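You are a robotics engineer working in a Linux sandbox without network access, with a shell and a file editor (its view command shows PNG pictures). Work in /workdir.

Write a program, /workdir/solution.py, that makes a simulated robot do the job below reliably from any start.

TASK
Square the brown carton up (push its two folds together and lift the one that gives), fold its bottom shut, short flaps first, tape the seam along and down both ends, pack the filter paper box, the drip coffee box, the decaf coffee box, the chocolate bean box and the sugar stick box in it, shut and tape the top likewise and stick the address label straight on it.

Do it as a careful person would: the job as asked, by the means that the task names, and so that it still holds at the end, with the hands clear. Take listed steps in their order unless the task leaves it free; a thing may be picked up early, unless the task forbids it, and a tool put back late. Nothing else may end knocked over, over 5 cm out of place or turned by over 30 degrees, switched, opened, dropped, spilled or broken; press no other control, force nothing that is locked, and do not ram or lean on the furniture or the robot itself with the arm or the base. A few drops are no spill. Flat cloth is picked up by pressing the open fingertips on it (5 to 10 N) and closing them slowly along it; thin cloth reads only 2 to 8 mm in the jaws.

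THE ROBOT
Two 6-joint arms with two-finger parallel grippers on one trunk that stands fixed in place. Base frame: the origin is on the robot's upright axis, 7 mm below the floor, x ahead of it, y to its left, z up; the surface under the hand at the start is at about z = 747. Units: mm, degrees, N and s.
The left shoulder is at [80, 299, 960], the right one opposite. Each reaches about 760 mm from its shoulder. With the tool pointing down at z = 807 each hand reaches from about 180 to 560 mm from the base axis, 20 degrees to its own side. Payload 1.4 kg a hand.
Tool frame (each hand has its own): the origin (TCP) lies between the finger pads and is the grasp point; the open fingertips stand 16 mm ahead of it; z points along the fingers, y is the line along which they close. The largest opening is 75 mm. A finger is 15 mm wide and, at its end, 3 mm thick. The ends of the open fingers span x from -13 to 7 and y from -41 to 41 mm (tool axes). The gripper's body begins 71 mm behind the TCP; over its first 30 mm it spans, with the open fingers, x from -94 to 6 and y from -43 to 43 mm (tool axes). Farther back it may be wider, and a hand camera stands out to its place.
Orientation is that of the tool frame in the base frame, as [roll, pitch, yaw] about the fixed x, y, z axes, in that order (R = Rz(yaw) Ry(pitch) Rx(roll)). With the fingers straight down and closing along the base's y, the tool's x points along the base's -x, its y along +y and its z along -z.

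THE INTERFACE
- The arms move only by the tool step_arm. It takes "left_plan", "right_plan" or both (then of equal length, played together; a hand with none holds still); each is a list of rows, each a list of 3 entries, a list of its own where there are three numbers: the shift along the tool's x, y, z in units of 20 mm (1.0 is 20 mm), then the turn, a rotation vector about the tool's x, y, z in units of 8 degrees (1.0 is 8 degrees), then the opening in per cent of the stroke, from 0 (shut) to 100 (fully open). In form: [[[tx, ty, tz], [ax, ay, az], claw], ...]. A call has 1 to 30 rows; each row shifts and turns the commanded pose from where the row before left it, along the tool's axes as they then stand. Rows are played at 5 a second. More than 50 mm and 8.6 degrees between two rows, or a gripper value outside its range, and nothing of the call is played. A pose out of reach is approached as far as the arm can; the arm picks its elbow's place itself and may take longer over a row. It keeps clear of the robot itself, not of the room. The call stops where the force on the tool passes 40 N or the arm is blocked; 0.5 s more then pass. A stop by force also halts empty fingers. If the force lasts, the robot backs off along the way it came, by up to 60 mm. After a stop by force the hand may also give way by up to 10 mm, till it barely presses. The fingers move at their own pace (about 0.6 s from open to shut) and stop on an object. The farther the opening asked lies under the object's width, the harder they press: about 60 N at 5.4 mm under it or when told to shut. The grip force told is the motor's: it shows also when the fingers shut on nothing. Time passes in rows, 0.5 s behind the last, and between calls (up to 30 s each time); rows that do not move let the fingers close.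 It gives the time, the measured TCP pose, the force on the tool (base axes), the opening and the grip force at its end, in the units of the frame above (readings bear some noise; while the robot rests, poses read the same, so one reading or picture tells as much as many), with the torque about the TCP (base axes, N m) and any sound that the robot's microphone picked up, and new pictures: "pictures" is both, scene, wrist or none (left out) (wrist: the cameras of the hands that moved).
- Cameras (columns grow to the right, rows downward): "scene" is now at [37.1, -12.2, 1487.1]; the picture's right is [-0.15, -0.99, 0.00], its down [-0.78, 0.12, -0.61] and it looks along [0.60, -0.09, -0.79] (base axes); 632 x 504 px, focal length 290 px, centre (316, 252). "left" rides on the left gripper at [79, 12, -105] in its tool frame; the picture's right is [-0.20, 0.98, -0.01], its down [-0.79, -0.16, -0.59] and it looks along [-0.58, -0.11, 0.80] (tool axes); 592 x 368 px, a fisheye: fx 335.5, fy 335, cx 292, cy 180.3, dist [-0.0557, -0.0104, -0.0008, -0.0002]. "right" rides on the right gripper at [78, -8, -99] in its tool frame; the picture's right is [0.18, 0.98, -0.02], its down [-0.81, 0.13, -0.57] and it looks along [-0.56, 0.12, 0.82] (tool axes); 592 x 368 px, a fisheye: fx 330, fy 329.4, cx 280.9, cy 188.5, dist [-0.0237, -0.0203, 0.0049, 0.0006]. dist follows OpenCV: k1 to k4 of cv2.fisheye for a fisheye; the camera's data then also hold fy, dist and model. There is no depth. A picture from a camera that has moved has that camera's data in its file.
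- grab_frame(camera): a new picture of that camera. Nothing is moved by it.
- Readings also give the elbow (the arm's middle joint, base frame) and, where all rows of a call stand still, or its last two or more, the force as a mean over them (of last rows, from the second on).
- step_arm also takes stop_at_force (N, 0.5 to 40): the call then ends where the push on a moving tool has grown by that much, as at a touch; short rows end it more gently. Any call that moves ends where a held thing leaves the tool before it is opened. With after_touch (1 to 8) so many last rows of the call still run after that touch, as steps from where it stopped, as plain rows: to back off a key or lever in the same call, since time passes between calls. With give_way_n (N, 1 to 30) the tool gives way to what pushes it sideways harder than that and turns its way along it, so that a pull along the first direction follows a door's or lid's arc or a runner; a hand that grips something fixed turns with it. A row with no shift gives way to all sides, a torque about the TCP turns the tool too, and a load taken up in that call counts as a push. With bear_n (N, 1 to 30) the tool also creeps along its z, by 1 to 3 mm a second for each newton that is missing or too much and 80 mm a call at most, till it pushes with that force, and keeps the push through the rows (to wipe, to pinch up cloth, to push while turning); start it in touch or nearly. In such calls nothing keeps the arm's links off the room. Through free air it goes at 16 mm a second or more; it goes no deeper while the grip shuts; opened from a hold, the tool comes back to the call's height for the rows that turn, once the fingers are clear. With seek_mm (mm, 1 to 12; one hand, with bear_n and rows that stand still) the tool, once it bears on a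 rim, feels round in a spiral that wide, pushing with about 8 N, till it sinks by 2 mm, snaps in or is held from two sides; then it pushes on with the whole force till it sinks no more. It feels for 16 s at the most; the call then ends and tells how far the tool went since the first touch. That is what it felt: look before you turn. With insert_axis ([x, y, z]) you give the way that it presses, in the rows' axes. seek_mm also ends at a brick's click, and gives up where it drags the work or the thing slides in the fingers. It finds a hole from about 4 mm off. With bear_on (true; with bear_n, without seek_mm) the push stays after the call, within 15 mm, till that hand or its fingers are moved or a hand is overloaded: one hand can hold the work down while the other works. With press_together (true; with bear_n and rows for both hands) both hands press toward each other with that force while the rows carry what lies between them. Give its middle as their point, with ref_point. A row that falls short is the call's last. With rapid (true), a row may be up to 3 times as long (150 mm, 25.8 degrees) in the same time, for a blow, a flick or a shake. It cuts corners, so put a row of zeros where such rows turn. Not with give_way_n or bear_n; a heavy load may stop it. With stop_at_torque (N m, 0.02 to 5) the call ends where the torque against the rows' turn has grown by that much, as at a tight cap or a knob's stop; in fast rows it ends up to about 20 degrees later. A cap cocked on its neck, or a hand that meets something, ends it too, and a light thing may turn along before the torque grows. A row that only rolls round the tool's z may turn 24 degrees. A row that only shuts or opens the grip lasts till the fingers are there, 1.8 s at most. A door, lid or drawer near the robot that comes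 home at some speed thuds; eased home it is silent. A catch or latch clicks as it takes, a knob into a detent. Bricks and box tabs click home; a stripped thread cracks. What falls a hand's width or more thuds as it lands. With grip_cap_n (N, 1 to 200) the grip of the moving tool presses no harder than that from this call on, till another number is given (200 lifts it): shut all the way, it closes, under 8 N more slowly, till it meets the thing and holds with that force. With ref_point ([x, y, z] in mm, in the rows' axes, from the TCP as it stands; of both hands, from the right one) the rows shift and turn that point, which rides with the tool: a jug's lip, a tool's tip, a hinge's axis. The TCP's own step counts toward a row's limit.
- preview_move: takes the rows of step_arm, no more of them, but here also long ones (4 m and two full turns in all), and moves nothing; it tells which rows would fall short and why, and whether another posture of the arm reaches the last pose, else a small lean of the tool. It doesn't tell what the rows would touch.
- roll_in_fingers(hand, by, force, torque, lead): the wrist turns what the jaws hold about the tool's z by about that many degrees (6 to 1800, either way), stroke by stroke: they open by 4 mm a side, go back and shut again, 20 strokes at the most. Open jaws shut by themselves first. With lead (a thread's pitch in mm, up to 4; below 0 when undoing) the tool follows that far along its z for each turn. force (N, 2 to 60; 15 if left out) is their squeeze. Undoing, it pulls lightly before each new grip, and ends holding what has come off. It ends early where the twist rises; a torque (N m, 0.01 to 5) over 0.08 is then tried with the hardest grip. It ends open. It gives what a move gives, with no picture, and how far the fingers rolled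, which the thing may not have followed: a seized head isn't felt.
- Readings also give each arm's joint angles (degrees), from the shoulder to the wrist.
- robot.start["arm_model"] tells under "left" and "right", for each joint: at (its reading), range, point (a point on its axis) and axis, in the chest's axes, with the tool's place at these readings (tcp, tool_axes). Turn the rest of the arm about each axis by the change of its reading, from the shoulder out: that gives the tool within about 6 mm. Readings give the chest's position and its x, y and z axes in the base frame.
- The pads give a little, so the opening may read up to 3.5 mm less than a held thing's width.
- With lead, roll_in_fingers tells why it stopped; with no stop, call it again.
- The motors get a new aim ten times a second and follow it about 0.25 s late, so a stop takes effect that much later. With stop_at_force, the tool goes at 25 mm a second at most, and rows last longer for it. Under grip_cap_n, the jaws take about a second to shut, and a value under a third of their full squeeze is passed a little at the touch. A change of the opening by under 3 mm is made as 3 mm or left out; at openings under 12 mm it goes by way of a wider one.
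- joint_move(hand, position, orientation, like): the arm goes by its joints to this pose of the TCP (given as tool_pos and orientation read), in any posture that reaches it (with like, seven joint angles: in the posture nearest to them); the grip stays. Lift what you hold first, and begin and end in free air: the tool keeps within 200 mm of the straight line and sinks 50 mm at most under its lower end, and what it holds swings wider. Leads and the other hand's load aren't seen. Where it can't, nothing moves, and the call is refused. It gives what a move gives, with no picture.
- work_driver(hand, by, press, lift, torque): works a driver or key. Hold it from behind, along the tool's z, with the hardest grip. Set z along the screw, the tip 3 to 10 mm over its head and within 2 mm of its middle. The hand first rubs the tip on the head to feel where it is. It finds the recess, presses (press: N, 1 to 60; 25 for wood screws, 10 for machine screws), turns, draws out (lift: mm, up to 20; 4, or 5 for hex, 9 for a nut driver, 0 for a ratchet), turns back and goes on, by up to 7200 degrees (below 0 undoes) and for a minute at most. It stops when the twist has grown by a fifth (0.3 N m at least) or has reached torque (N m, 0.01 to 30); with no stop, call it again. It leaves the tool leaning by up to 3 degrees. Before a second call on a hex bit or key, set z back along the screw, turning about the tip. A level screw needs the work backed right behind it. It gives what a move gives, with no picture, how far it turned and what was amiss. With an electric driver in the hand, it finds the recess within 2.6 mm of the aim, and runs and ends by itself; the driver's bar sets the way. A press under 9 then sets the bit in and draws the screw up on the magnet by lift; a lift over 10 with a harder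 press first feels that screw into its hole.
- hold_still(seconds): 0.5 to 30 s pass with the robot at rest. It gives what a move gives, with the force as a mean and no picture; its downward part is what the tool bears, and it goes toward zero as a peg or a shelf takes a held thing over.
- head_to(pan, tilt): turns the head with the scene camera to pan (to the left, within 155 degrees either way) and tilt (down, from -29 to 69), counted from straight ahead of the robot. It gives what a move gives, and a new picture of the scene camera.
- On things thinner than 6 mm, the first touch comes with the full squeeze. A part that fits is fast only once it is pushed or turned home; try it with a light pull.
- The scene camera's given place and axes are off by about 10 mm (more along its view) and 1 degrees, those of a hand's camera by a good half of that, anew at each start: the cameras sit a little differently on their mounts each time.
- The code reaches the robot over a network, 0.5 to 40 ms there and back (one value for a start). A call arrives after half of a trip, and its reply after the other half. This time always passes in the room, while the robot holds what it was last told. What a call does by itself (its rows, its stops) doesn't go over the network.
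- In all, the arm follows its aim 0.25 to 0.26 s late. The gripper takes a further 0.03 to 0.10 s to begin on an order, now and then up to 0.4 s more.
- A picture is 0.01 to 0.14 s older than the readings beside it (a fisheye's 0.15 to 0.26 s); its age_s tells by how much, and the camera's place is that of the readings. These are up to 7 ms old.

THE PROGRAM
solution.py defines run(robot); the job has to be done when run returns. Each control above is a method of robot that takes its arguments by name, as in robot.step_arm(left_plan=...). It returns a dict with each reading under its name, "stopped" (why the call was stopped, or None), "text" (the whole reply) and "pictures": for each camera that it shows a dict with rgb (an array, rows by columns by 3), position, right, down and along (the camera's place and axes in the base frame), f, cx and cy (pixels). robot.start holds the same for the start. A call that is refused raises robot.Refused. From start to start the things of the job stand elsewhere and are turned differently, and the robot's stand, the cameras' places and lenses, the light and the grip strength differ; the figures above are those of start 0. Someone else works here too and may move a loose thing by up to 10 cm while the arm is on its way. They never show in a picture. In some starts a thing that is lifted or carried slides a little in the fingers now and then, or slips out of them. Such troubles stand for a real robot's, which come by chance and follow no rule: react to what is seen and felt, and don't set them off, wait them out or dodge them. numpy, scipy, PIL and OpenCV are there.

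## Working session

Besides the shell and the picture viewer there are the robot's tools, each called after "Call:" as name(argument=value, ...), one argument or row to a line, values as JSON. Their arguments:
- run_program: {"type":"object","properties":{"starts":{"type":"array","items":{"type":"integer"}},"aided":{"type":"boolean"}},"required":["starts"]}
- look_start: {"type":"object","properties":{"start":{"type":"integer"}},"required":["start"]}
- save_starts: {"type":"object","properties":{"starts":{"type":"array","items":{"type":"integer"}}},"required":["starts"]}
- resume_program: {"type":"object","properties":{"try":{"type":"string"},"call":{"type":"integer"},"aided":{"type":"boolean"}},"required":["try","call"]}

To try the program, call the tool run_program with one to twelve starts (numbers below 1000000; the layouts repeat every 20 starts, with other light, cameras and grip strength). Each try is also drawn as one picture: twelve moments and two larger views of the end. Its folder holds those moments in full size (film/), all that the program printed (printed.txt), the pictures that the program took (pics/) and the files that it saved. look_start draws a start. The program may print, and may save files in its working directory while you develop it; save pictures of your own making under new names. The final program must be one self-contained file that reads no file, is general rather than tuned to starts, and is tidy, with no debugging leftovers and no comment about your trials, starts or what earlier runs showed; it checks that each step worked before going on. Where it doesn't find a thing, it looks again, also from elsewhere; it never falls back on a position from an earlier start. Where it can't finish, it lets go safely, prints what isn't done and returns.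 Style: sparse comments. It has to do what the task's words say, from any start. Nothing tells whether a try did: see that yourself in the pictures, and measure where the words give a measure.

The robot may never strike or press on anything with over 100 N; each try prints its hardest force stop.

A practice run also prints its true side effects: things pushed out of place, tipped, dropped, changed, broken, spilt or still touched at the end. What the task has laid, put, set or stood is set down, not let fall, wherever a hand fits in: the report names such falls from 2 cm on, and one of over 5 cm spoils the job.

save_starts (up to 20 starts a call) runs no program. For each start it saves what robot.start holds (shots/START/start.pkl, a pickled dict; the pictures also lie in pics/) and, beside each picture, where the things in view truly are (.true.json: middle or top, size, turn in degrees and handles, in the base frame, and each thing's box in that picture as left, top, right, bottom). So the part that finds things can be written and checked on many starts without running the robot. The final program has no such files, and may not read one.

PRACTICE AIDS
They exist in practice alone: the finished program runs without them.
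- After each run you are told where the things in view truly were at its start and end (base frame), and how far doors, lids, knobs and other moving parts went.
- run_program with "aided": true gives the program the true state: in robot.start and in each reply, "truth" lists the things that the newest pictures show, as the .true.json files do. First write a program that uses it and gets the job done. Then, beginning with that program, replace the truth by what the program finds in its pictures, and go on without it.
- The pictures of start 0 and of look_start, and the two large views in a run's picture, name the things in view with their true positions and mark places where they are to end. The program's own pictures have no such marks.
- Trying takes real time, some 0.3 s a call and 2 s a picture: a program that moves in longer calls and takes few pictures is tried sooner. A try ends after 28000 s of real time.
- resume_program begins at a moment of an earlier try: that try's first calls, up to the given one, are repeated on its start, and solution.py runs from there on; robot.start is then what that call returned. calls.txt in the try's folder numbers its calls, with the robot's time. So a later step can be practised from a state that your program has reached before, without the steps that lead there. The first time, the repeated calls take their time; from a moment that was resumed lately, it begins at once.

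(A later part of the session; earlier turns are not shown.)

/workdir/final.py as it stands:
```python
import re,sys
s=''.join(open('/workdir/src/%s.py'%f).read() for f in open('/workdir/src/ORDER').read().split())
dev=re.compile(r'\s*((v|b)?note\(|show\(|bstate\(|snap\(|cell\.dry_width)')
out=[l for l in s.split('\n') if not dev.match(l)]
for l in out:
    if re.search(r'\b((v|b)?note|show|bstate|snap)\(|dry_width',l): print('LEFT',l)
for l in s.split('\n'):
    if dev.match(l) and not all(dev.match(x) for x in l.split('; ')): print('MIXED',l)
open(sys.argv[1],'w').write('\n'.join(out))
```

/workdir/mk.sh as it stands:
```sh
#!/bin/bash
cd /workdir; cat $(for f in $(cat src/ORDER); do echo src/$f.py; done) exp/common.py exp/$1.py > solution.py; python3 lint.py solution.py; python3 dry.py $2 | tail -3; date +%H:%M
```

```bash
cd /workdir && cat src/rig.py src/move.py
```

```text
class Trouble(Exception):
    pass


def reading(reply, hand):
    R = Rotation.from_euler("xyz", reply[hand + "_orientation"], degrees=True).as_matrix()
    return FOOTING[hand] @ pose(reply[hand + "_tool_pos"], R)


def gap(A, B):
    return np.linalg.norm(B[:3, 3] - A[:3, 3]), np.linalg.norm(logr(A[:3, :3].T @ B[:3, :3]))


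def nudge(a):
    return pose(a[:3], rotv(a[3:6]))


DOWN = axes((0, 0, -1), x=(-1, 0, 0))
STIFFNESS = np.radians([80.0, 80.0, 80.0, 10.0, 10.0, 10.0])
FRICTION = vec(0.33, 0.85, 0.6, 0.55, 0.55, 0.6)
SAG = vec(0, 0.1, 0.02, 0.35, 0.4, 0.3)
BACKLASH = vec(0.17, 0.04, 0, 0.04, 0.07, 0.05)
STROKE = 75.0


def droop(hand, q):
    weight = vec(0, 0, -10)
    lever = chain(hand, q)[-1][:3, :3] @ vec(-0.035, 0, -0.1)
    return SAG * (jacobian(hand, q).T @ np.r_[weight, np.cross(lever, weight)])


class Arm:
    """One arm: its calibration, and what it was last told."""

    def __init__(self, hand, reply):
        self.hand = hand
        self.mount = inv(reading(reply, hand)) @ View(reply["pictures"][hand]).T
        self.sent = reading(reply, hand)
        self.q = solve_arm(hand, self.sent)[0]
        self.heading = np.zeros(6)
        self.trim = np.zeros(6)
        self.push = np.zeros(6)
        self.load = (0.0, np.zeros(3))
        self.width = min(STROKE, reply[hand + "_opening"])

    def true_pose(self, q):
        return chain(self.hand, q + ZERO[self.hand] + droop(self.hand, q) - BACKLASH * self.heading)[-1]

    @property
    def aim(self):
        return chain(self.hand, self.q + ZERO[self.hand] + droop(self.hand, self.q))[-1]

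    def motor_angles(self, T):
        q, margin = solve_arm(self.hand, T)
        if margin < -3:
            raise Trouble("the %s hand cannot reach %s" % (self.hand, T[:3, 3].round()))
        return q - ZERO[self.hand] - droop(self.hand, q)

    def strain(self, q, T, push):
        lift = self.load[0] * UP
        return jacobian(self.hand, q).T @ (push + np.r_[lift, np.cross(T[:3, :3] @ self.load[1] / 1000, lift)]) / STIFFNESS

    def strained(self, goal):
        q = solve_arm(self.hand, goal.T)[0]
        return q + self.strain(q, goal.T, goal.push) - ZERO[self.hand]

    def rows(self, T, width, push):
        """Rows toward true pose T, led so as to beat the joints' friction and to push as asked."""
        q = self.motor_angles(T)
        self.heading = np.clip(self.heading + 5 * (q - self.q), -1, 1)
        self.trim *= np.exp(-np.abs(q - self.q) / 3)
        self.q, self.width, self.push = q, width, push
        lead = (FRICTION + BACKLASH) * self.heading + self.trim + self.strain(q, T, push)
        q = np.clip(q + lead, LIMITS[:, 0] + 0.3, LIMITS[:, 1] - 0.3)
        q[2] = max(q[2], FORE_BEND + 8)
        return chain(self.hand, q)[-1]


class Rig:
    def __init__(self, robot):
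        self.robot = robot
        self.last = robot.start
        self.arms = {h: Arm(h, robot.start) for h in HANDS}
        self.head, self.gaze = np.eye(4), None
        self.white = {}
        self.heard = []

    def call(self, name, **kw):
        reply = getattr(self.robot, name)(**kw)
        for line in reply["text"].splitlines():
            if line.startswith("heard: "):
                self.heard += line[7:].split(", ")
        if "left_tool_pos" in reply:
            self.last = reply
        return reply

    def joints(self, hand):
        return solve_arm(hand, reading(self.last, hand))[0]

    def at(self, hand):
        return self.arms[hand].true_pose(self.joints(hand))

    def aim(self, hand):
        return self.arms[hand].aim

    def opening(self, hand):
        return self.last[hand + "_opening"]

    def play(self, paths, **kw):
        """paths: for each hand a list of (true pose, opening in mm, wrench), all of one length."""
        goals = {h: [(self.arms[h].rows(*step), step[1]) for step in path] for h, path in paths.items()}
        marks = {h: [(self.arms[h].sent, None)] for h in paths}
        for i in range(len(next(iter(paths.values())))):
            spans = [gap(marks[h][-1][0], goals[h][i][0]) for h in paths]
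            n = max(1, math.ceil(max(max(d / 49, a / 8.4) for d, a in spans)))
            for h in paths:
                A, (B, width) = marks[h][-1][0], goals[h][i]
                marks[h] += [(blend(A, B, (k + 1) / n), width) for k in range(n)]
        total = len(next(iter(marks.values()))) - 1
        size = math.ceil(total / math.ceil(total / 30))
        for first in range(0, total, size):
            plans = {}
            for h in paths:
                part = marks[h][first:first + size + 1]
                steps = [(inv(A) @ B, width) for (A, _), (B, width) in zip(part, part[1:])]
                plans[h + "_plan"] = [[(D[:3, 3] / 20).tolist(), (logr(D[:3, :3]) / 8).tolist(),
                                       float(np.clip(100 * width / STROKE, 0, 100))] for D, width in steps]
                self.arms[h].sent = part[-1][0]
            try:
                reply = self.call("step_arm", **plans, **kw)
            except self.robot.Refused as refusal:
                reply = {"stopped": str(refusal)}
            if reply["stopped"] or "out of reach" in reply["text"]:
                for h in HANDS if reply["stopped"] else paths:
                    self.arms[h].sent = reading(self.last, h)
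                    self.resync(h)
                if reply["stopped"] or max(map(float, re.findall(r"short by ([\d.]+) mm", reply["text"])), default=99) > 10:
                    for h in paths:
                        self.arms[h].q, self.arms[h].trim, self.arms[h].push = self.joints(h), np.zeros(6), np.zeros(6)
                    raise Trouble(reply["stopped"] or "an arm fell short of its goal")

    def resync(self, hand):
        """Makes the robot's commanded pose known again: it drifts over many rows, and a stop resets it for both arms."""
        now = reading(self.last, hand)
        try:
            self.call("joint_move", hand=hand, position=list(self.last[hand + "_tool_pos"]),
                      orientation=list(self.last[hand + "_orientation"]), like=list(self.last[hand + "_joint angles"]))
            self.arms[hand].sent = now
        except self.robot.Refused as refusal:
            print("The %s arm keeps its last aim: %s" % (hand, refusal))

    def leg(self, hand, A, B, speed, joints):
        d, a = gap(A, B)
        n = max(1, math.ceil(max(5 * d / speed, a / min(7.5, max(2.5, speed / 12)))))
        if not joints:
            return n, lambda s: blend(A, B, s)
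        qa, qb = solve_arm(hand, A)[0], solve_arm(hand, B)[0]
        return math.ceil(1.1 * n), lambda s: chain(hand, qa + s * (qb - qa))[-1]

    def move(self, goals, speed=150, joints=False, dwell=0, **kw):
        """goals: for each hand a list of Goal; the hands pass their goals together."""
        goals = {h: [g if isinstance(g, Goal) else Goal(g) for g in (G if isinstance(G, list) else [G])]
                 for h, G in goals.items()}
        now = {h: (self.aim(h), self.arms[h].width, self.arms[h].push) for h in goals}
        paths = {h: [] for h in goals}
        for i in range(max(map(len, goals.values()))):
            stage = {h: G[min(i, len(G) - 1)] for h, G in goals.items()}
            pace = min([g.speed for g in stage.values() if g.speed] or [speed])
            for h, g in stage.items():
                self.arms[h].motor_angles(g.T)
            legs = {h: self.leg(h, now[h][0], g.T, pace, joints) for h, g in stage.items()}
            n = max([k for k, _ in legs.values()]
                    + [math.ceil(np.linalg.norm((g.push - now[h][2])[:3]) / 4) for h, g in stage.items()])
            for h, g in stage.items():
                _, width, push = now[h]
                width = width if g.width is None else g.width
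                paths[h] += [(legs[h][1](s), width, push + s * (g.push - push)) for s in np.arange(1, n + 1) / n]
                now[h] = (g.T, width, g.push)
        for h, path in paths.items():
            path += path[-1:] * dwell
            for T, _, _ in path:
                if solve_arm(h, T)[1] < -3:
                    raise Trouble("the %s hand cannot pass %s" % (h, T[:3, 3].round()))
        return self.play(paths, **kw)

    def go(self, hand, T, width=None, push=None, **kw):
        return self.move({hand: Goal(T, width, push)}, **kw)

    def grip(self, hand, width, **kw):
        arm = self.arms[hand]
        return self.play({hand: [(arm.aim, width, arm.push)] * (8 if kw else 4)}, **kw)

    def settle(self, *hands, within=1.2, tries=3):
        for _ in range(tries):
            off = [h for h in hands if gap(self.at(h), self.aim(h))[0] > within]
            if not off:
                break
            for h in off:
                arm = self.arms[h]
                error = arm.q + BACKLASH * arm.heading - self.joints(h)
                far = np.abs(error) > 0.1
                flip = far & (np.sign(error) * arm.heading < 0.9)
                arm.trim = np.clip(np.where(flip, 0, arm.trim + 0.8 * error * far), -2, 2)
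                arm.heading = np.where(far, np.sign(error), arm.heading)
            self.play({h: [(self.aim(h), self.arms[h].width, self.arms[h].push)] for h in off})

    def look(self, camera="scene", gaze=(0, 56)):
        if camera == "scene" and gaze != self.gaze:
            self.call("head_to", pan=gaze[0], tilt=gaze[1])
            self.gaze = gaze
        view = View(self.call("grab_frame", camera=camera)["pictures"][camera])
        view.camera, view.white = camera, self.white.get(camera)
        if camera == "scene":
            view.given = view.T
            view.T = view.T @ self.head
        else:
            view.q, view.heading = self.joints(camera), self.arms[camera].heading.copy()
            view.T = self.at(camera) @ self.arms[camera].mount
        view.hands = {h: (solve_arm(h, self.at(h))[0], self.opening(h)) for h in HANDS}
        return view


class Goal:
    """A true tool pose, an opening, and a force (base axes) to exert at a point (tool axes)."""

    def __init__(self, T, width=None, push=None, speed=None, at=(0, 0, 14)):
        self.T, self.width, self.speed = T, width, speed
        self.push = np.zeros(6) if push is None else np.r_[push, np.cross(T[:3, :3] @ at / 1000, push)]


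BENCH, FOLDING, SEALING = (462, 135, -2), (460, 115, 5), (479, 105, -6)


def spot(cell, x, y, yaw=0):
    return pose((x, y, cell.table), rz(yaw))


def together(cell, stages, **kw):
    return cell.move({h: [stage[h] for stage in stages] for h in HANDS}, **kw)


def carton_path(before, after, steps):
    """Poses of the carton's body on its way, each with the angle that it has rolled over its far lower edge."""
    rolled, way = after.turns - before.turns, []
    A, B = before.place @ pose((rolled * after.height, 0, 0)), after.place @ pose((-rolled * before.height, 0, 0))
    for s in np.linspace(0, 1, steps + 1):
        lift, angle = rolled * np.interp(s, (0, 0.55, 0.75), (8, 10, 14 if after.turns == 1 else 1)), 90 * rolled * s
        edge = blend(A, B, min(1, s + 0.6 * rolled * s)) @ pose((0, 0, lift), ry(angle))
        way.append((edge @ inv(A) @ before.body, angle))
    return [(before.body, 0)] + way + [(after.body, 90 * rolled)]


def fist_on(hand, after, v, K, angle, off=0):
    """A fist on an end wall, level enough not to skid. Set off from each other, the fists keep a loose carton square."""
    s, facing = side(hand), axes(UP, x=np.cross(K[:3, 1], UP))
    x, z, spun = {1: (10 * s, -35, 52), 2: (52, 11, 32), 3: (-8, 39, 40)}[after.turns]
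    spin = v[2] - s * min(angle, spun)
    return tip(apply(K, (x, s * (LONG / 2 + off), z)), facing @ rz(s * v[0]) @ rx(s * v[1]) @ axes((0, -s, 0), x=UP) @ rz(spin))


def fist_plan(cell, hand, before, after):
    fist, solids, path = hand_balls(0), cell.solids("carton"), carton_path(before, after, 3)
    marks = path + [(*path[0], 22), (*path[-1], 22)]

    def score(v):
        wall = Solids([Block(before.body, (400, LONG, 400))]).room(moved(fist_on(hand, after, v, *path[0]), fist[10:]))
        room = [ease(hand, fist_on(hand, after, v, *mark), fist, solids) for mark in marks]
        return min(20, 4 * wall, *room) - abs(v[0] - 20) / 3 - abs(v[1] - 3) / 3

    value, v = search(score, (5, -5, -180), (58, 13, 180), 18, 90)
    note('  fist', hand, round(value), v.round())
    if value < -15:
        raise Trouble("the %s hand cannot get at the carton's end" % hand)
    return v


def move_carton(cell, after):
    """Slides the carton, or gives it a quarter roll, between both fists."""
    before, force = cell.carton, 6 + len(cell.packed)
    pull = 0.3 * len(cell.packed) * unit(after.place[:3, 3] - before.place[:3, 3] + UP / 1000)
    styles, path = {h: fist_plan(cell, h, before, after) for h in HANDS}, carton_path(before, after, 10)

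    def stage(mark, off=0, push=0, pull=0):
        return {h: Goal(fist_on(h, after, styles[h], *mark, off), 0, pull - push * side(h) * mark[0][:3, 1]) for h in HANDS}

    for h in HANDS:
        cell.travel(h, stage(path[0], 22)[h].T, 0)
    confirm_carton(cell)
    cell.settle(*HANDS)
    together(cell, [stage(path[0]), stage(path[0], 0, force)], speed=40, dwell=2)
    together(cell, [stage(mark, 0, force, pull) for mark in path[:-1]], speed=50, dwell=2)
    show(cell, 'moved')
    together(cell, [stage(path[-1], 0, force, -UP)], speed=30, dwell=2)
    together(cell, [stage(path[-1]), stage(path[-1], 22)], speed=40)
    show(cell, '>let go')
    set_carton(cell, after)


def roll_carton(cell, turns):
    """Rolls the carton on, away from the robot, till it has made so many quarter turns."""
    def room(after):
        outline = moved(inv(carton.body), carton.block.balls(50))
        return min(cell.solids("carton", "table").room(moved(K, outline)) for K, _ in carton_path(carton, after, 6)[2:])

    for _ in range(6):
        cell.rest()
        carton = see_carton(cell, (0, -1, 1))
        if carton.turns >= turns:
            break
        places = [spot(cell, *(BENCH if carton.turns else FOLDING)) @ pose((-back, 0, 0)) for back in (0, 30, 60)]
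        move_carton(cell, best_of([carton.at(place, 1) for place in places], room, 12))
    if carton.turns != turns:
        raise Trouble("the carton does not come to stand the right way up")


def to_bench(cell, where=BENCH, good=lambda: False):
    bench, slack = spot(cell, *where), (9, 3, 15) if where == BENCH or cell.retrying else (15, 4, 15)
    for attempt in range(4):
        cell.rest()
        carton = see_carton(cell)
        if attempt == 3 or np.all(np.less((*gap(carton.place, bench), abs(carton.shear)), slack)) or good():
            return
        move_carton(cell, carton.at(bench))
```

```bash
cd /workdir && for s in 830 831; do grep -n -i -B3 -A3 "TROUBLE" runs/097_start$s/log.txt | cut -c1-220 | head -30; echo; done; grep -n -i "stop" runs/097_start830/calls.txt | head -5; grep -n -i "stop" runs/097_start831/calls.txt | head -3; ls runs/097_start830 | head -30
```

```text
6-shift filter paper box left 0 12 [ 8. -9. -0. 12.] [401. 368.  94.]
7-  hover [ 1. -1.] 0 1.0
8-  !call 67 stopped in row 5 (left hand): the held thing left the tool; the commanded pose is now the 
9:TROUBLE stopped in row 5 (left hand): the held thing left the tool; the commanded pose is now the measured one make_room:2775 clear_boxes:2474 <genexpr>:2474 shift_box:2386
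10-shift filter paper box left 0 12 [ 2. -9. -0.  9.] [401. 369.  94.]
11-  hover [-2.  1.] 0 0.99
12-    filte [ 7. -4. -3.] 1 tilt 1 
--
18-shift decaf coffee box left 0 12 [15. 19. -1. -0.] [571. 437. -28.]
19-  hover [-1. -1.] -1 1.0
20-  !call 117 stopped in row 5 (left hand): the held thing left the tool; the commanded pose is now the 
21:TROUBLE stopped in row 5 (left hand): the held thing left the tool; the commanded pose is now the measured one make_room:2775 clear_boxes:2474 <genexpr>:2474 shift_box:2386
22-shift decaf coffee box left 0 12 [17. 21. -1.  1.] [573. 436. -28.]
23-  hover [0. 0.] -1 1.0
24-    decaf [ 4. -4. -1.] 1 tilt 0 
--
30-left []
31-square 13 [ 28.   0.  10.   0. -22.  15.  46.  -0.]
32-  !call 168 stopped in row 4 (left hand): the force on the tool passed its limit at 40 N (the readings
33:TROUBLE stopped in row 4 (left hand): the force on the tool passed its limit at 40 N (the readings are from after the stop); the commanded pose is now the measured one square_carton:2786 square_up:1705 span_after:1701
34-left []
35-square 13 [ 30.  -0.  10.   1. -21.  15.  46.   0.]
36-open t=334 l[382 224 756] e[-2 -1 1] F[-2 12 4] o0 r[431 -147 781] e[1 2 -3] F[1 -13 0] o0  C[404 105 750] y-83 t4 bw=178 
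37-  !call 191 stopped in row 5 (left hand): the force on the tool passed its limit at 40 N (the readings
38:TROUBLE stopped in row 5 (left hand): the force on the tool passed its limit at 40 N (the readings are from after the stop); the commanded pose is now the measured one square_carton:2786 square_up:1707 span_after:1701
39-left []
40-dragged t=366 l[403 140 766] e[-4 -3 -4] F[1 -4 5] o40 r[432 -71 769] e[-5 1 0] F[-1 -2 9] o40  C[409 105 743] y-83 t0 bw=178 
41-left []
--
152-    filte [-6. -0. -1.] 1 tilt 0 

23-square 14 [-33.   0.  10.  -0. -34.  15.  36.  -0.]
24-open t=235 l[382 216 767] e[-4 -2 2] F[-2 13 2] o0 r[441 -154 791] e[2 2 -2] F[2 -12 0] o0  C[408 102 757] y-81 t4 bw=178 
25-  !call 137 stopped in row 6 (left hand): the force on the tool passed its limit at 40 N (the readings
26:TROUBLE stopped in row 6 (left hand): the force on the tool passed its limit at 40 N (the readings are from after the stop); the commanded pose is now the measured one square_carton:2786 square_up:1707 span_after:1701
27-left []
28-dragged t=269 l[400 141 777] e[-6 -3 -2] F[2 -3 5] o40 r[430 -73 778] e[-6 -2 -2] F[-1 -2 8] o40  C[405 109 750] y-82 t0 bw=178 
29-left []

calls.txt
ck_s0.pkl
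ck_s1.pkl
ck_s10.pkl
ck_s11.pkl
ck_s2.pkl
ck_s3.pkl
ck_s4.pkl
ck_s5.pkl
ck_s6.pkl
ck_s7.pkl
ck_s8.pkl
ck_s9.pkl
ck_v109.pkl
ck_v114.pkl
ck_v123.pkl
ck_v124.pkl
ck_v125.pkl
ck_v126.pkl
ck_v127.pkl
ck_v131.pkl
ck_v143.pkl
ck_v146.pkl
ck_v154.pkl
ck_v155.pkl
ck_v156.pkl
ck_v157.pkl
ck_v158.pkl
ck_v159.pkl
ck_v160.pkl
```

```bash
cd /workdir && sed -n 28,52p runs/097_start830/log.txt | cut -c1-200; echo; sed -n 20,40p runs/097_start831/log.txt | cut -c1-200; sed -n 165,170p runs/097_start830/calls.txt | cut -c1-400; cat exp/common.py | head -90
```

```text
left []
STEP 2 square the carton call 155 t 271 23:07 cpu 75
left []
square 13 [ 28.   0.  10.   0. -22.  15.  46.  -0.]
  !call 168 stopped in row 4 (left hand): the force on the tool passed its limit at 40 N (the readings
TROUBLE stopped in row 4 (left hand): the force on the tool passed its limit at 40 N (the readings are from after the stop); the commanded pose is now the measured one square_carton:2786 square_up:170
left []
square 13 [ 30.  -0.  10.   1. -21.  15.  46.   0.]
open t=334 l[382 224 756] e[-2 -1 1] F[-2 12 4] o0 r[431 -147 781] e[1 2 -3] F[1 -13 0] o0  C[404 105 750] y-83 t4 bw=178 
  !call 191 stopped in row 5 (left hand): the force on the tool passed its limit at 40 N (the readings
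TROUBLE stopped in row 5 (left hand): the force on the tool passed its limit at 40 N (the readings are from after the stop); the commanded pose is now the measured one square_carton:2786 square_up:170
left []
dragged t=366 l[403 140 766] e[-4 -3 -4] F[1 -4 5] o40 r[432 -71 769] e[-5 1 0] F[-1 -2 9] o40  C[409 105 743] y-83 t0 bw=178 
left []
square 13 [ 36.   0.   9.  -0. -24.  14.  50.   1.]
open t=398 l[385 227 756] e[-2 3 2] F[-1 12 2] o0 r[440 -143 781] e[2 6 -3] F[2 -12 0] o0  C[408 109 750] y-83 t4 bw=178 
open t=399 l[385 223 757] e[-2 -2 3] F[-4 25 0] o0 r[442 -137 787] e[3 12 3] F[4 -24 3] o0  C[409 107 743] y-82 t0 bw=167 
open t=402 l[386 224 756] e[-2 0 0] F[-1 13 -1] o0 r[444 -119 837] e[8 13 4] F[2 -12 4] o0  C[410 107 743] y-81 t0 bw=146 
over t=428 r[384 140 846] e[-5 3 -11] F[0 -3 1] o0  C[396 161 743] y-84 t0 bw=45 
carton@241 0 [392. 167.] 6 off [-6. 28.] -2 shear -2 [-0. -0.] err [-5.  7.] 0 tilt 0
STEP 3 turn its bottom up call 243 t 443 23:11 cpu 114
carton@244 0 [392. 168.] 6 off [0. 0.] 0 shear -2 [-0. -0.] err [-4.  8.] 0 tilt 0
  fist left 11 [ 11.  13. 132.]
  fist right 18 [  20.    7. -119.]
moved t=469 l[436 240 922] e[0 -2 1] F[-1 3 1] o0 r[474 -9 924] e[-1 3 5] F[-2 -3 0] o0  C[399  86 863] y-86 t74 bw=74 

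left []
STEP 2 square the carton call 122 t 206 23:04 cpu 48
left []
square 14 [-33.   0.  10.  -0. -34.  15.  36.  -0.]
open t=235 l[382 216 767] e[-4 -2 2] F[-2 13 2] o0 r[441 -154 791] e[2 2 -2] F[2 -12 0] o0  C[408 102 757] y-81 t4 bw=178 
  !call 137 stopped in row 6 (left hand): the force on the tool passed its limit at 40 N (the readings
TROUBLE stopped in row 6 (left hand): the force on the tool passed its limit at 40 N (the readings are from after the stop); the commanded pose is now the measured one square_carton:2786 square_up:170
left []
dragged t=269 l[400 141 777] e[-6 -3 -2] F[2 -3 5] o40 r[430 -73 778] e[-6 -2 -2] F[-1 -2 8] o40  C[405 109 750] y-82 t0 bw=178 
left []
square 14 [-23.  -0.   9.   0. -35.  15.  40.  -0.]
open t=301 l[381 221 767] e[-1 -2 2] F[-2 12 2] o0 r[437 -150 791] e[0 1 -3] F[2 -12 0] o0  C[405 107 757] y-82 t3 bw=178 
open t=302 l[382 217 768] e[0 -5 3] F[-4 25 1] o0 r[439 -142 794] e[2 9 1] F[3 -24 3] o0  C[406 107 750] y-82 t0 bw=168 
open t=305 l[380 220 768] e[-2 -3 1] F[-2 12 -3] o0 r[443 -120 850] e[9 13 9] F[3 -12 6] o0  C[408 107 750] y-80 t0 bw=144 
over t=331 r[393 82 863] e[-3 1 -3] F[0 -3 4] o0  C[403  97 750] y-81 t0 bw=45 
carton@188 0 [400.  97.] 9 off [-4. 17.] 0 shear -1 [-0. -0.] err [-3.  3.] 0 tilt 0
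STEP 3 turn its bottom up call 190 t 345 23:08 cpu 78
carton@191 0 [401.  96.] 9 off [ 0. -1.] 0 shear -2 [-0. -0.] err [-3.  2.] 0 tilt 0
  fist left 17 [ 20.  11. 109.]
  fist right 18 [  20.    8. -135.]
moved t=370 l[431 239 929] e[-2 -3 -1] F[-2 4 0] o0 r[474 -10 927] e[-2 3 -3] F[-1 -4 0] o0  C[383  83 885] y-85 t93 bw=69 
165 292.1 s step_arm
166 292.8 s step_arm
167 294.9 s step_arm
168 296.1 s step_arm
169 296.9 s joint_move
170 297.6 s joint_move

import time, os, sys, json, pickle, re, traceback
np.set_printoptions(precision=1,suppress=True,linewidth=200)
START=int(re.search(r'start(\d+)',os.getcwd()).group(1)) if 'start' in os.getcwd() else -1
DRY='DRY' in os.environ
LOG=open('log.txt','w')
def note(*a):
    if DRY and str(a[0])=='>': return
    print(*a,file=LOG,flush=True)
KNOWN={}
def truth(r):
    T={t['name']:t for t in r.get('truth',[])}
    KNOWN.update(T)
    return T
def cstate(r):
    T=truth(r);s=''
    if 'brown carton' in T: c=T['brown carton'];s+='C%s y%g t%g '%(np.array(c['centre']).astype(int),c['yaw'],c['tilt'])
    for n,t in sorted(T.items()):
        if 'now' in t and abs(t['now'])>2.5 and 'carton' in n and not n.endswith('t wall'): s+=''.join(w[0] for w in n.split()[2:])+'=%.0f '%t['now']
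    return s
def show(R,tag,hands=HANDS):
    if DRY: return
    r=R.last
    s='%s t=%.0f '%(tag,r['time_s'])
    for h in ([hands] if isinstance(hands,str) else hands):
        s+='%s%s e%s F%s o%.0f '%(h[0],R.at(h)[:3,3].round().astype(int),(R.at(h)[:3,3]-R.aim(h)[:3,3]).round().astype(int),np.array(r[h+'_force']).round().astype(int),r[h+'_opening'])
    note(re.sub(r'\[ +','[',re.sub(r' +',' ',s)),cstate(R.call('grab_frame',camera='scene')))
_call=Rig.call
NCALL=[0]
def call(self,name,**kw):
    r=_call(self,name,**kw);NCALL[0]+=1;truth(r)
    if DRY: self.heard+=['rip','rip']
    extra=[l for l in r['text'].split('\n') if l and not re.match(r'(heard: (rip|, )+$|time_s|left_|right_|chest|head pan|left joints|right joints|stops so|stopped)',l) and 'mean' not in l and 'picture' not in l.lower()]
    if (extra or r['stopped']) and name!='grab_frame': note('  !call',NCALL[0],(r['stopped'] or '')[:90],*[e.replace('approached as far as the arm can','')[:130] for e in extra])
    return r
Rig.call=call
_play=Rig.play
def play(self,paths,**kw):
    q={h:solve_arm(h,self.arms[h].sent)[0] for h in HANDS};m=999
    for i in range(0,len(next(iter(paths.values()))),2):
        for h,p in paths.items(): g=Goal(p[i][0]);g.push=p[i][2];q[h]=self.arms[h].strained(g)
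        m=min(m,Solids([],moved(inv(FOOTING['left']),arm_balls('left',q['left'],PALM,True))).room(moved(inv(FOOTING['right']),arm_balls('right',q['right'],PALM,True))))
    j=min(solve_arm(h,T)[1] for h,p in paths.items() for T,_,_ in p)
    if j<0.5: note('  edge',round(j,1),*[f.name for f in traceback.extract_stack()[-5:-2]])
    if m<33: note('  tight',round(m),*['%s:%d'%(f.name,f.lineno) for f in traceback.extract_stack()[-5:-2]])
    return _play(self,paths,**kw)
Rig.play=play
def where(): return ' '.join('%s:%d'%(f.name,f.lineno) for f in traceback.extract_tb(sys.exc_info()[2])[1:5])
def away(robot): robot.head_to(pan=150,tilt=-20)
def flat_(o):
    if isinstance(o,dict): return {k:flat_(v) for k,v in o.items()}
    if isinstance(o,list): return [flat_(v) for v in o]
    if type(o).__name__ in ('Cell','Arm','Block','Carton','View'): return ('@',type(o).__name__,flat_({k:v for k,v in o.__dict__.items() if k not in('robot','last','rgb')}))
    return o
def back_(o):
    if isinstance(o,dict): return {k:back_(v) for k,v in o.items()}
    if isinstance(o,list): return [back_(v) for v in o]
    if isinstance(o,tuple) and len(o)==3 and isinstance(o[0],str) and o[0]=='@':
        c=globals()[o[1]];x=c.__new__(c);x.__dict__.update(back_(o[2]));return x
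    return o
def checkpoint(R,name,**extra):
    pickle.dump(dict(cal=(ZERO,FOOTING),cell=flat_(R),known=KNOWN,n=NCALL[0],start=START,extra=flat_(extra)),open('ck_%s.pkl'%name,'wb'))
def resumed(robot,path):
    d=pickle.load(open(path,'rb'));R=back_(d['cell']);R.robot=robot;R.last=robot.start
    R.white={k:(tuple(w)+(0.27,))[:4] for k,w in R.white.items()}
    R.__dict__={'retrying':False,'creased':[False,False],'gun_out':False,'lost_over_carton':None,**R.__dict__}
    KNOWN.update(d['known']);NCALL[0]=d['n'];ZERO.update(d['cal'][0]);FOOTING.update(d['cal'][1])
    if DRY:
        for h in HANDS:
            T=inv(FOOTING[h])@R.arms[h].sent;robot.put(h,T[:3,3],Rotation.from_matrix(T[:3,:3]));robot.r[h+'_opening']=R.arms[h].width
        R.last=dict(robot.r)
    return R,back_(d['extra'])
def tpose(n):
    t=KNOWN[n];return pose(t['centre'],rz(t['yaw']))
def bstate(R,name,F,h='left'):
    if DRY: return
    seen=name in truth(R.call('grab_frame',camera=h));t=KNOWN[name];D=inv(F)@tpose(name);note('   ',name[:5],D[:3,3].round(),round(wrap(heading(D),180)),'tilt',t['tilt'],'' if seen else 'UNSEEN')
def bnote(R,name,b):
    if DRY: return
    if not b: return note('    none',NCALL[0])
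    D=inv(tpose(name))@b.T;note('    err',NCALL[0],D[:2,3].round(),round(wrap(heading(D),180)),b.size[2],'tilt',KNOWN[name]['tilt'])
def snap(R,tag):
    if DRY: return
    h='right' if tag=='off' else 'left';R.look(h);R.look();t=KNOWN['address label'];note(tag,NCALL[0],(R.at(h)[:3,3]-R.aim(h)[:3,3]).round(),np.round(R.last[h+'_force']),round(R.opening(h),1),np.round(t['centre']),'y',t['yaw'],'t',t['tilt'])
def cached_ready(R):
    d=pickle.load(open('/workdir/cal/%d.pkl'%(START%20),'rb'));R.head=d['head']
    for h in HANDS: ZERO[h],R.arms[h].mount,FOOTING[h]=d[h];R.arms[h].sent=FOOTING[h]@R.arms[h].sent
    for h in HANDS: R.go(h, chain(h, vec(*PARK))[-1], STROKE, joints=True, speed=200)
    R.__dict__.update(back_(pickle.load(open('/workdir/cal/%d_seen.pkl'%(START%20),'rb'))))
    if DRY and START>=2000:
```

```bash
cd /workdir && ./mk.sh full 3 2>&1 | tail -4; python3 final.py solution.py; python3 lint.py solution.py all; wc solution.py; cp solution.py old/solution_098.py; rm -rf old/src_098; cp -r src old/src_098; grep -n "note(\|show(\|truth\|open(" solution.py | head
```

```text
STEP 11 END call 453
STEP 11 END call 453
dry ok
23:54
unused ['run']
  2825  16904 130205 solution.py
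```

Call:
run_program(
  starts=[833,835,836,837,838,839,840,841,842,843,844,845],
)

```text
start 833: the program ran to its end; ended at 1567 s after 761 calls; force stops 0; side effects: none; picture: runs/098_start833/film.png
truly, at the start (base frame, mm): brown carton middle [428.0, 175.0, 739.0], turned -72.0 degrees; filter paper box middle [425.0, 499.0, 751.0], turned -152.0 degrees; brown carton inside top [385.0, 161.0, 815.0], turned -72.0 degrees; drip coffee box middle [292.0, 434.0, 757.0], turned -10.0 degrees; decaf coffee box middle [433.0, 380.0, 757.0], turned 36.0 degrees; chocolate bean box middle [568.0, 323.0, 754.0], turned 143.0 degrees; sugar stick box middle [235.0, 265.0, 752.0], turned 68.0 degrees; address label middle [380.0, -372.0, 812.0], turned -72.0 degrees; brown carton back bottom flap middle [390.0, 5.0, 748.0], turned to 0.0 degrees (shut 90.0, open 0.0); brown carton front bottom flap middle [343.0, 148.0, 739.0], turned to 0.0 degrees (shut 90.0, open 0.0); brown carton left bottom flap middle [336.0, 182.0, 745.0], turned to 0.0 degrees (shut 90.0, open 0.0); brown carton back wall middle [474.0, 33.0, 748.0], turned to 178.0 degrees (shut 90.0, open 0.0); brown carton left wall middle [417.0, 208.0, 745.0], turned to 2.0 degrees (shut 90.0, open 0.0); brown carton left top flap middle [498.0, 235.0, 745.0], turned to 0.0 degrees (shut 90.0, open 0.0); red tape gun middle [466.0, -186.0, 766.0], turned 15.0 degrees; brown carton back top flap middle [559.0, 60.0, 748.0], turned to 0.0 degrees (shut 90.0, open 0.0)
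truly, at the end (base frame, mm): address label middle [460.0, 101.0, 842.0], turned -3.0 degrees; label feeder middle [412.0, -362.0, 774.0], turned -72.0 degrees; roast sample tin middle [416.0, -670.0, 768.0], turned -86.0 degrees; roast sample tin middle [421.0, -745.0, 768.0], turned -86.0 degrees; riser knob middle [506.0, -660.0, 746.0], turned -86.0 degrees; brown carton left top flap middle [491.0, 180.0, 836.0], turned to 90.0 degrees (shut 90.0, open 0.0); slate coaster middle [364.0, 815.0, 741.0], turned -13.0 degrees
truly, parts that move: brown carton back bottom flap turns from 90 (shut) to 0 (open) degrees: 0 at the start, -1.4 to 90.7 on the way, 90.1 at the end; brown carton front bottom flap turns from 90 (shut) to 0 (open) degrees: 0 at the start, -4.8 to 90.6 on the way, 90.1 at the end; brown carton left bottom flap turns from 90 (shut) to 0 (open) degrees: 0 at the start, 0 to 165.1 on the way, 89.9 at the end; brown carton back wall turns from 90 (shut) to 0 (open) degrees: 178 at the start, 45 to 178 on the way, 88.9 at the end; brown carton left wall turns from 90 (shut) to 0 (open) degrees: 2 at the start, 2 to 135 on the way, 91.1 at the end; brown carton left top flap turns from 90 (shut) to 0 (open) degrees: 0 at the start, 0 to 111.6 on the way, 90 at the end; brown carton back top flap turns from 90 (shut) to 0 (open) degrees: 0 at the start, 0 to 90.3 on the way, 90.3 at the end; brown carton front top flap turns from 90 (shut) to 0 (open) degrees: 0 at the start, -0.3 to 90.3 on the way, 90.2 at the end
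The carton is packed, taped and labelled.

start 835: the program ran to its end; ended at 1702 s after 840 calls; force stops 0; side effects: none; picture: runs/098_start835/film.png
truly, at the start (base frame, mm): brown carton middle [404.0, 87.0, 748.0], turned -77.0 degrees; filter paper box middle [512.0, 452.0, 760.0], turned -61.0 degrees; brown carton inside top [360.0, 77.0, 825.0], turned -77.0 degrees; drip coffee box middle [732.0, 356.0, 766.0], turned -79.0 degrees; decaf coffee box middle [548.0, 263.0, 766.0], turned 20.0 degrees; chocolate bean box middle [644.0, 258.0, 763.0], turned 92.0 degrees; sugar stick box middle [351.0, 238.0, 761.0], turned 174.0 degrees; address label middle [441.0, -405.0, 822.0], turned -101.0 degrees; brown carton back bottom flap middle [351.0, -79.0, 757.0], turned to 0.0 degrees (shut 90.0, open 0.0); brown carton front bottom flap middle [317.0, 67.0, 748.0], turned to 0.0 degrees (shut 90.0, open 0.0); brown carton left bottom flap middle [313.0, 102.0, 755.0], turned to 0.0 degrees (shut 90.0, open 0.0); brown carton back wall middle [438.0, -59.0, 757.0], turned to 178.0 degrees (shut 90.0, open 0.0); brown carton left wall middle [396.0, 121.0, 755.0], turned to 2.0 degrees (shut 90.0, open 0.0); brown carton left top flap middle [479.0, 140.0, 755.0], turned to 0.0 degrees (shut 90.0, open 0.0); brown carton back top flap middle [524.0, -39.0, 757.0], turned to 0.0 degrees (shut 90.0, open 0.0); brown carton front top flap middle [490.0, 107.0, 748.0], turned to 0.0 degrees (shut 90.0, open 0.0)
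truly, at the end (base frame, mm): address label middle [460.0, 100.0, 851.0], turned -3.0 degrees; label feeder middle [474.0, -411.0, 784.0], turned -101.0 degrees; roast sample tin middle [452.0, -718.0, 777.0], turned -90.0 degrees; brown carton left top flap middle [492.0, 178.0, 846.0], turned to 90.0 degrees (shut 90.0, open 0.0); roast sample tin middle [453.0, -793.0, 777.0], turned -90.0 degrees
truly, parts that move: brown carton back bottom flap turns from 90 (shut) to 0 (open) degrees: 0 at the start, -1.4 to 90.7 on the way, 90.1 at the end; brown carton front bottom flap turns from 90 (shut) to 0 (open) degrees: 0 at the start, -3.4 to 90.6 on the way, 90.1 at the end; brown carton left bottom flap turns from 90 (shut) to 0 (open) degrees: 0 at the start, 0 to 166.7 on the way, 89.9 at the end; brown carton back wall turns from 90 (shut) to 0 (open) degrees: 178 at the start, 45 to 178 on the way, 88.9 at the end; brown carton left wall turns from 90 (shut) to 0 (open) degrees: 2 at the start, 2 to 135 on the way, 91.1 at the end; brown carton left top flap turns from 90 (shut) to 0 (open) degrees: 0 at the start, 0 to 109.4 on the way, 90 at the end; brown carton back top flap turns from 90 (shut) to 0 (open) degrees: 0 at the start, -0.2 to 90.3 on the way, 90.3 at the end; brown carton front top flap turns from 90 (shut) to 0 (open) degrees: 0 at the start, 0 to 90.3 on the way, 90.2 at the end
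Trouble: stopped in row 4 (left hand): the held thing left the tool; the commanded pose is now the measured one.
Trouble: stopped in row 7 (left hand): the held thing left the tool; the commanded pose is now the measured one.
Trouble: stopped in row 4 (left hand): the held thing left the tool; the commanded pose is now the measured one.
The carton is packed, taped and labelled.

start 836: the program ran to its end; ended at 1667 s after 814 calls; force stops 0; side effects: none; picture: runs/098_start836/film.png
truly, at the start (base frame, mm): filter paper box middle [467.0, 252.0, 753.0], turned -142.0 degrees; brown carton inside top [470.0, 82.0, 817.0], turned -101.0 degrees; drip coffee box middle [695.0, 86.0, 759.0], turned -82.0 degrees; decaf coffee box middle [611.0, 336.0, 759.0], turned 14.0 degrees; chocolate bean box middle [472.0, 468.0, 756.0], turned -146.0 degrees; sugar stick box middle [672.0, 237.0, 754.0], turned 15.0 degrees; address label middle [592.0, -439.0, 814.0], turned -75.0 degrees; brown carton back bottom flap middle [399.0, -57.0, 750.0], turned to 0.0 degrees (shut 90.0, open 0.0); brown carton left bottom flap middle [436.0, 124.0, 747.0], turned to 0.0 degrees (shut 90.0, open 0.0); brown carton back wall middle [486.0, -73.0, 750.0], turned to 178.0 degrees (shut 90.0, open 0.0); brown carton front bottom flap middle [426.0, 90.0, 741.0], turned to 0.0 degrees (shut 90.0, open 0.0); brown carton left wall middle [520.0, 109.0, 747.0], turned to 2.0 degrees (shut 90.0, open 0.0); red tape gun middle [492.0, -253.0, 768.0], turned -7.0 degrees; brown carton back top flap middle [574.0, -90.0, 750.0], turned to 0.0 degrees (shut 90.0, open 0.0); brown carton left top flap middle [603.0, 93.0, 747.0], turned to 0.0 degrees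 (shut 90.0, open 0.0); brown carton front top flap middle [601.0, 58.0, 741.0], turned to 0.0 degrees (shut 90.0, open 0.0)
truly, at the end (base frame, mm): address label middle [460.0, 100.0, 844.0], turned -5.0 degrees; roast sample tin middle [471.0, -737.0, 770.0], turned -90.0 degrees; red tape gun middle [499.0, -249.0, 768.0], turned -4.0 degrees
truly, parts that move: brown carton back bottom flap turns from 90 (shut) to 0 (open) degrees: 0 at the start, -1.4 to 90.6 on the way, 90.1 at the end; brown carton left bottom flap turns from 90 (shut) to 0 (open) degrees: 0 at the start, 0 to 164.6 on the way, 89.9 at the end; brown carton back wall turns from 90 (shut) to 0 (open) degrees: 178 at the start, 45 to 178 on the way, 89 at the end; brown carton front bottom flap turns from 90 (shut) to 0 (open) degrees: 0 at the start, -4.8 to 90.6 on the way, 90.1 at the end; brown carton left wall turns from 90 (shut) to 0 (open) degrees: 2 at the start, 2 to 110.1 on the way, 92.4 at the end; brown carton back top flap turns from 90 (shut) to 0 (open) degrees: 0 at the start, 0 to 90.3 on the way, 90.3 at the end; brown carton left top flap turns from 90 (shut) to 0 (open) degrees: 0 at the start, 0 to 111.7 on the way, 90 at the end; brown carton front top flap turns from 90 (shut) to 0 (open) degrees: 0 at the start, -0.3 to 90.3 on the way, 90.2 at the end
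The carton is packed, taped and labelled.

start 837: the program ran to its end; ended at 1652 s after 809 calls; force stops 0; side effects: none; picture: runs/098_start837/film.png
truly, at the start (base frame, mm): brown carton middle [359.0, 160.0, 751.0], turned -91.0 degrees; filter paper box middle [316.0, 493.0, 763.0], turned -42.0 degrees; brown carton inside top [314.0, 160.0, 828.0], turned -91.0 degrees; drip coffee box middle [563.0, 357.0, 769.0], turned -92.0 degrees; decaf coffee box middle [559.0, 493.0, 769.0], turned -62.0 degrees; chocolate bean box middle [406.0, 351.0, 766.0], turned 61.0 degrees; sugar stick box middle [265.0, 384.0, 764.0], turned 64.0 degrees; address label middle [473.0, -351.0, 824.0], turned -102.0 degrees; brown carton back bottom flap middle [269.0, 11.0, 760.0], turned to 0.0 degrees (shut 90.0, open 0.0); brown carton back wall middle [358.0, 10.0, 760.0], turned to 178.0 degrees (shut 90.0, open 0.0); brown carton left wall middle [359.0, 195.0, 758.0], turned to 2.0 degrees (shut 90.0, open 0.0); brown carton left bottom flap middle [274.0, 196.0, 758.0], turned to 0.0 degrees (shut 90.0, open 0.0); brown carton back top flap middle [446.0, 9.0, 760.0], turned to 0.0 degrees (shut 90.0, open 0.0); brown carton front bottom flap middle [270.0, 160.0, 751.0], turned to 0.0 degrees (shut 90.0, open 0.0); brown carton left top flap middle [444.0, 194.0, 758.0], turned to 0.0 degrees (shut 90.0, open 0.0); brown carton front top flap middle [448.0, 159.0, 751.0], turned to 0.0 degrees (shut 90.0, open 0.0)
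truly, at the end (base frame, mm): address label middle [466.0, 98.0, 854.0], turned -3.0 degrees; roast sample tin middle [384.0, -679.0, 780.0], turned -89.0 degrees; label feeder middle [505.0, -358.0, 787.0], turned -102.0 degrees; roast sample tin middle [386.0, -754.0, 780.0], turned -89.0 degrees; riser knob middle [474.0, -673.0, 758.0], turned -89.0 degrees; riser knob middle [475.0, -726.0, 758.0], turned -89.0 degrees; riser post middle [559.0, -678.0, 811.0], turned -89.0 degrees; brown carton left top flap middle [493.0, 176.0, 848.0], turned to 90.0 degrees (shut 90.0, open 0.0); roast sample tin middle [388.0, -829.0, 780.0], turned -89.0 degrees
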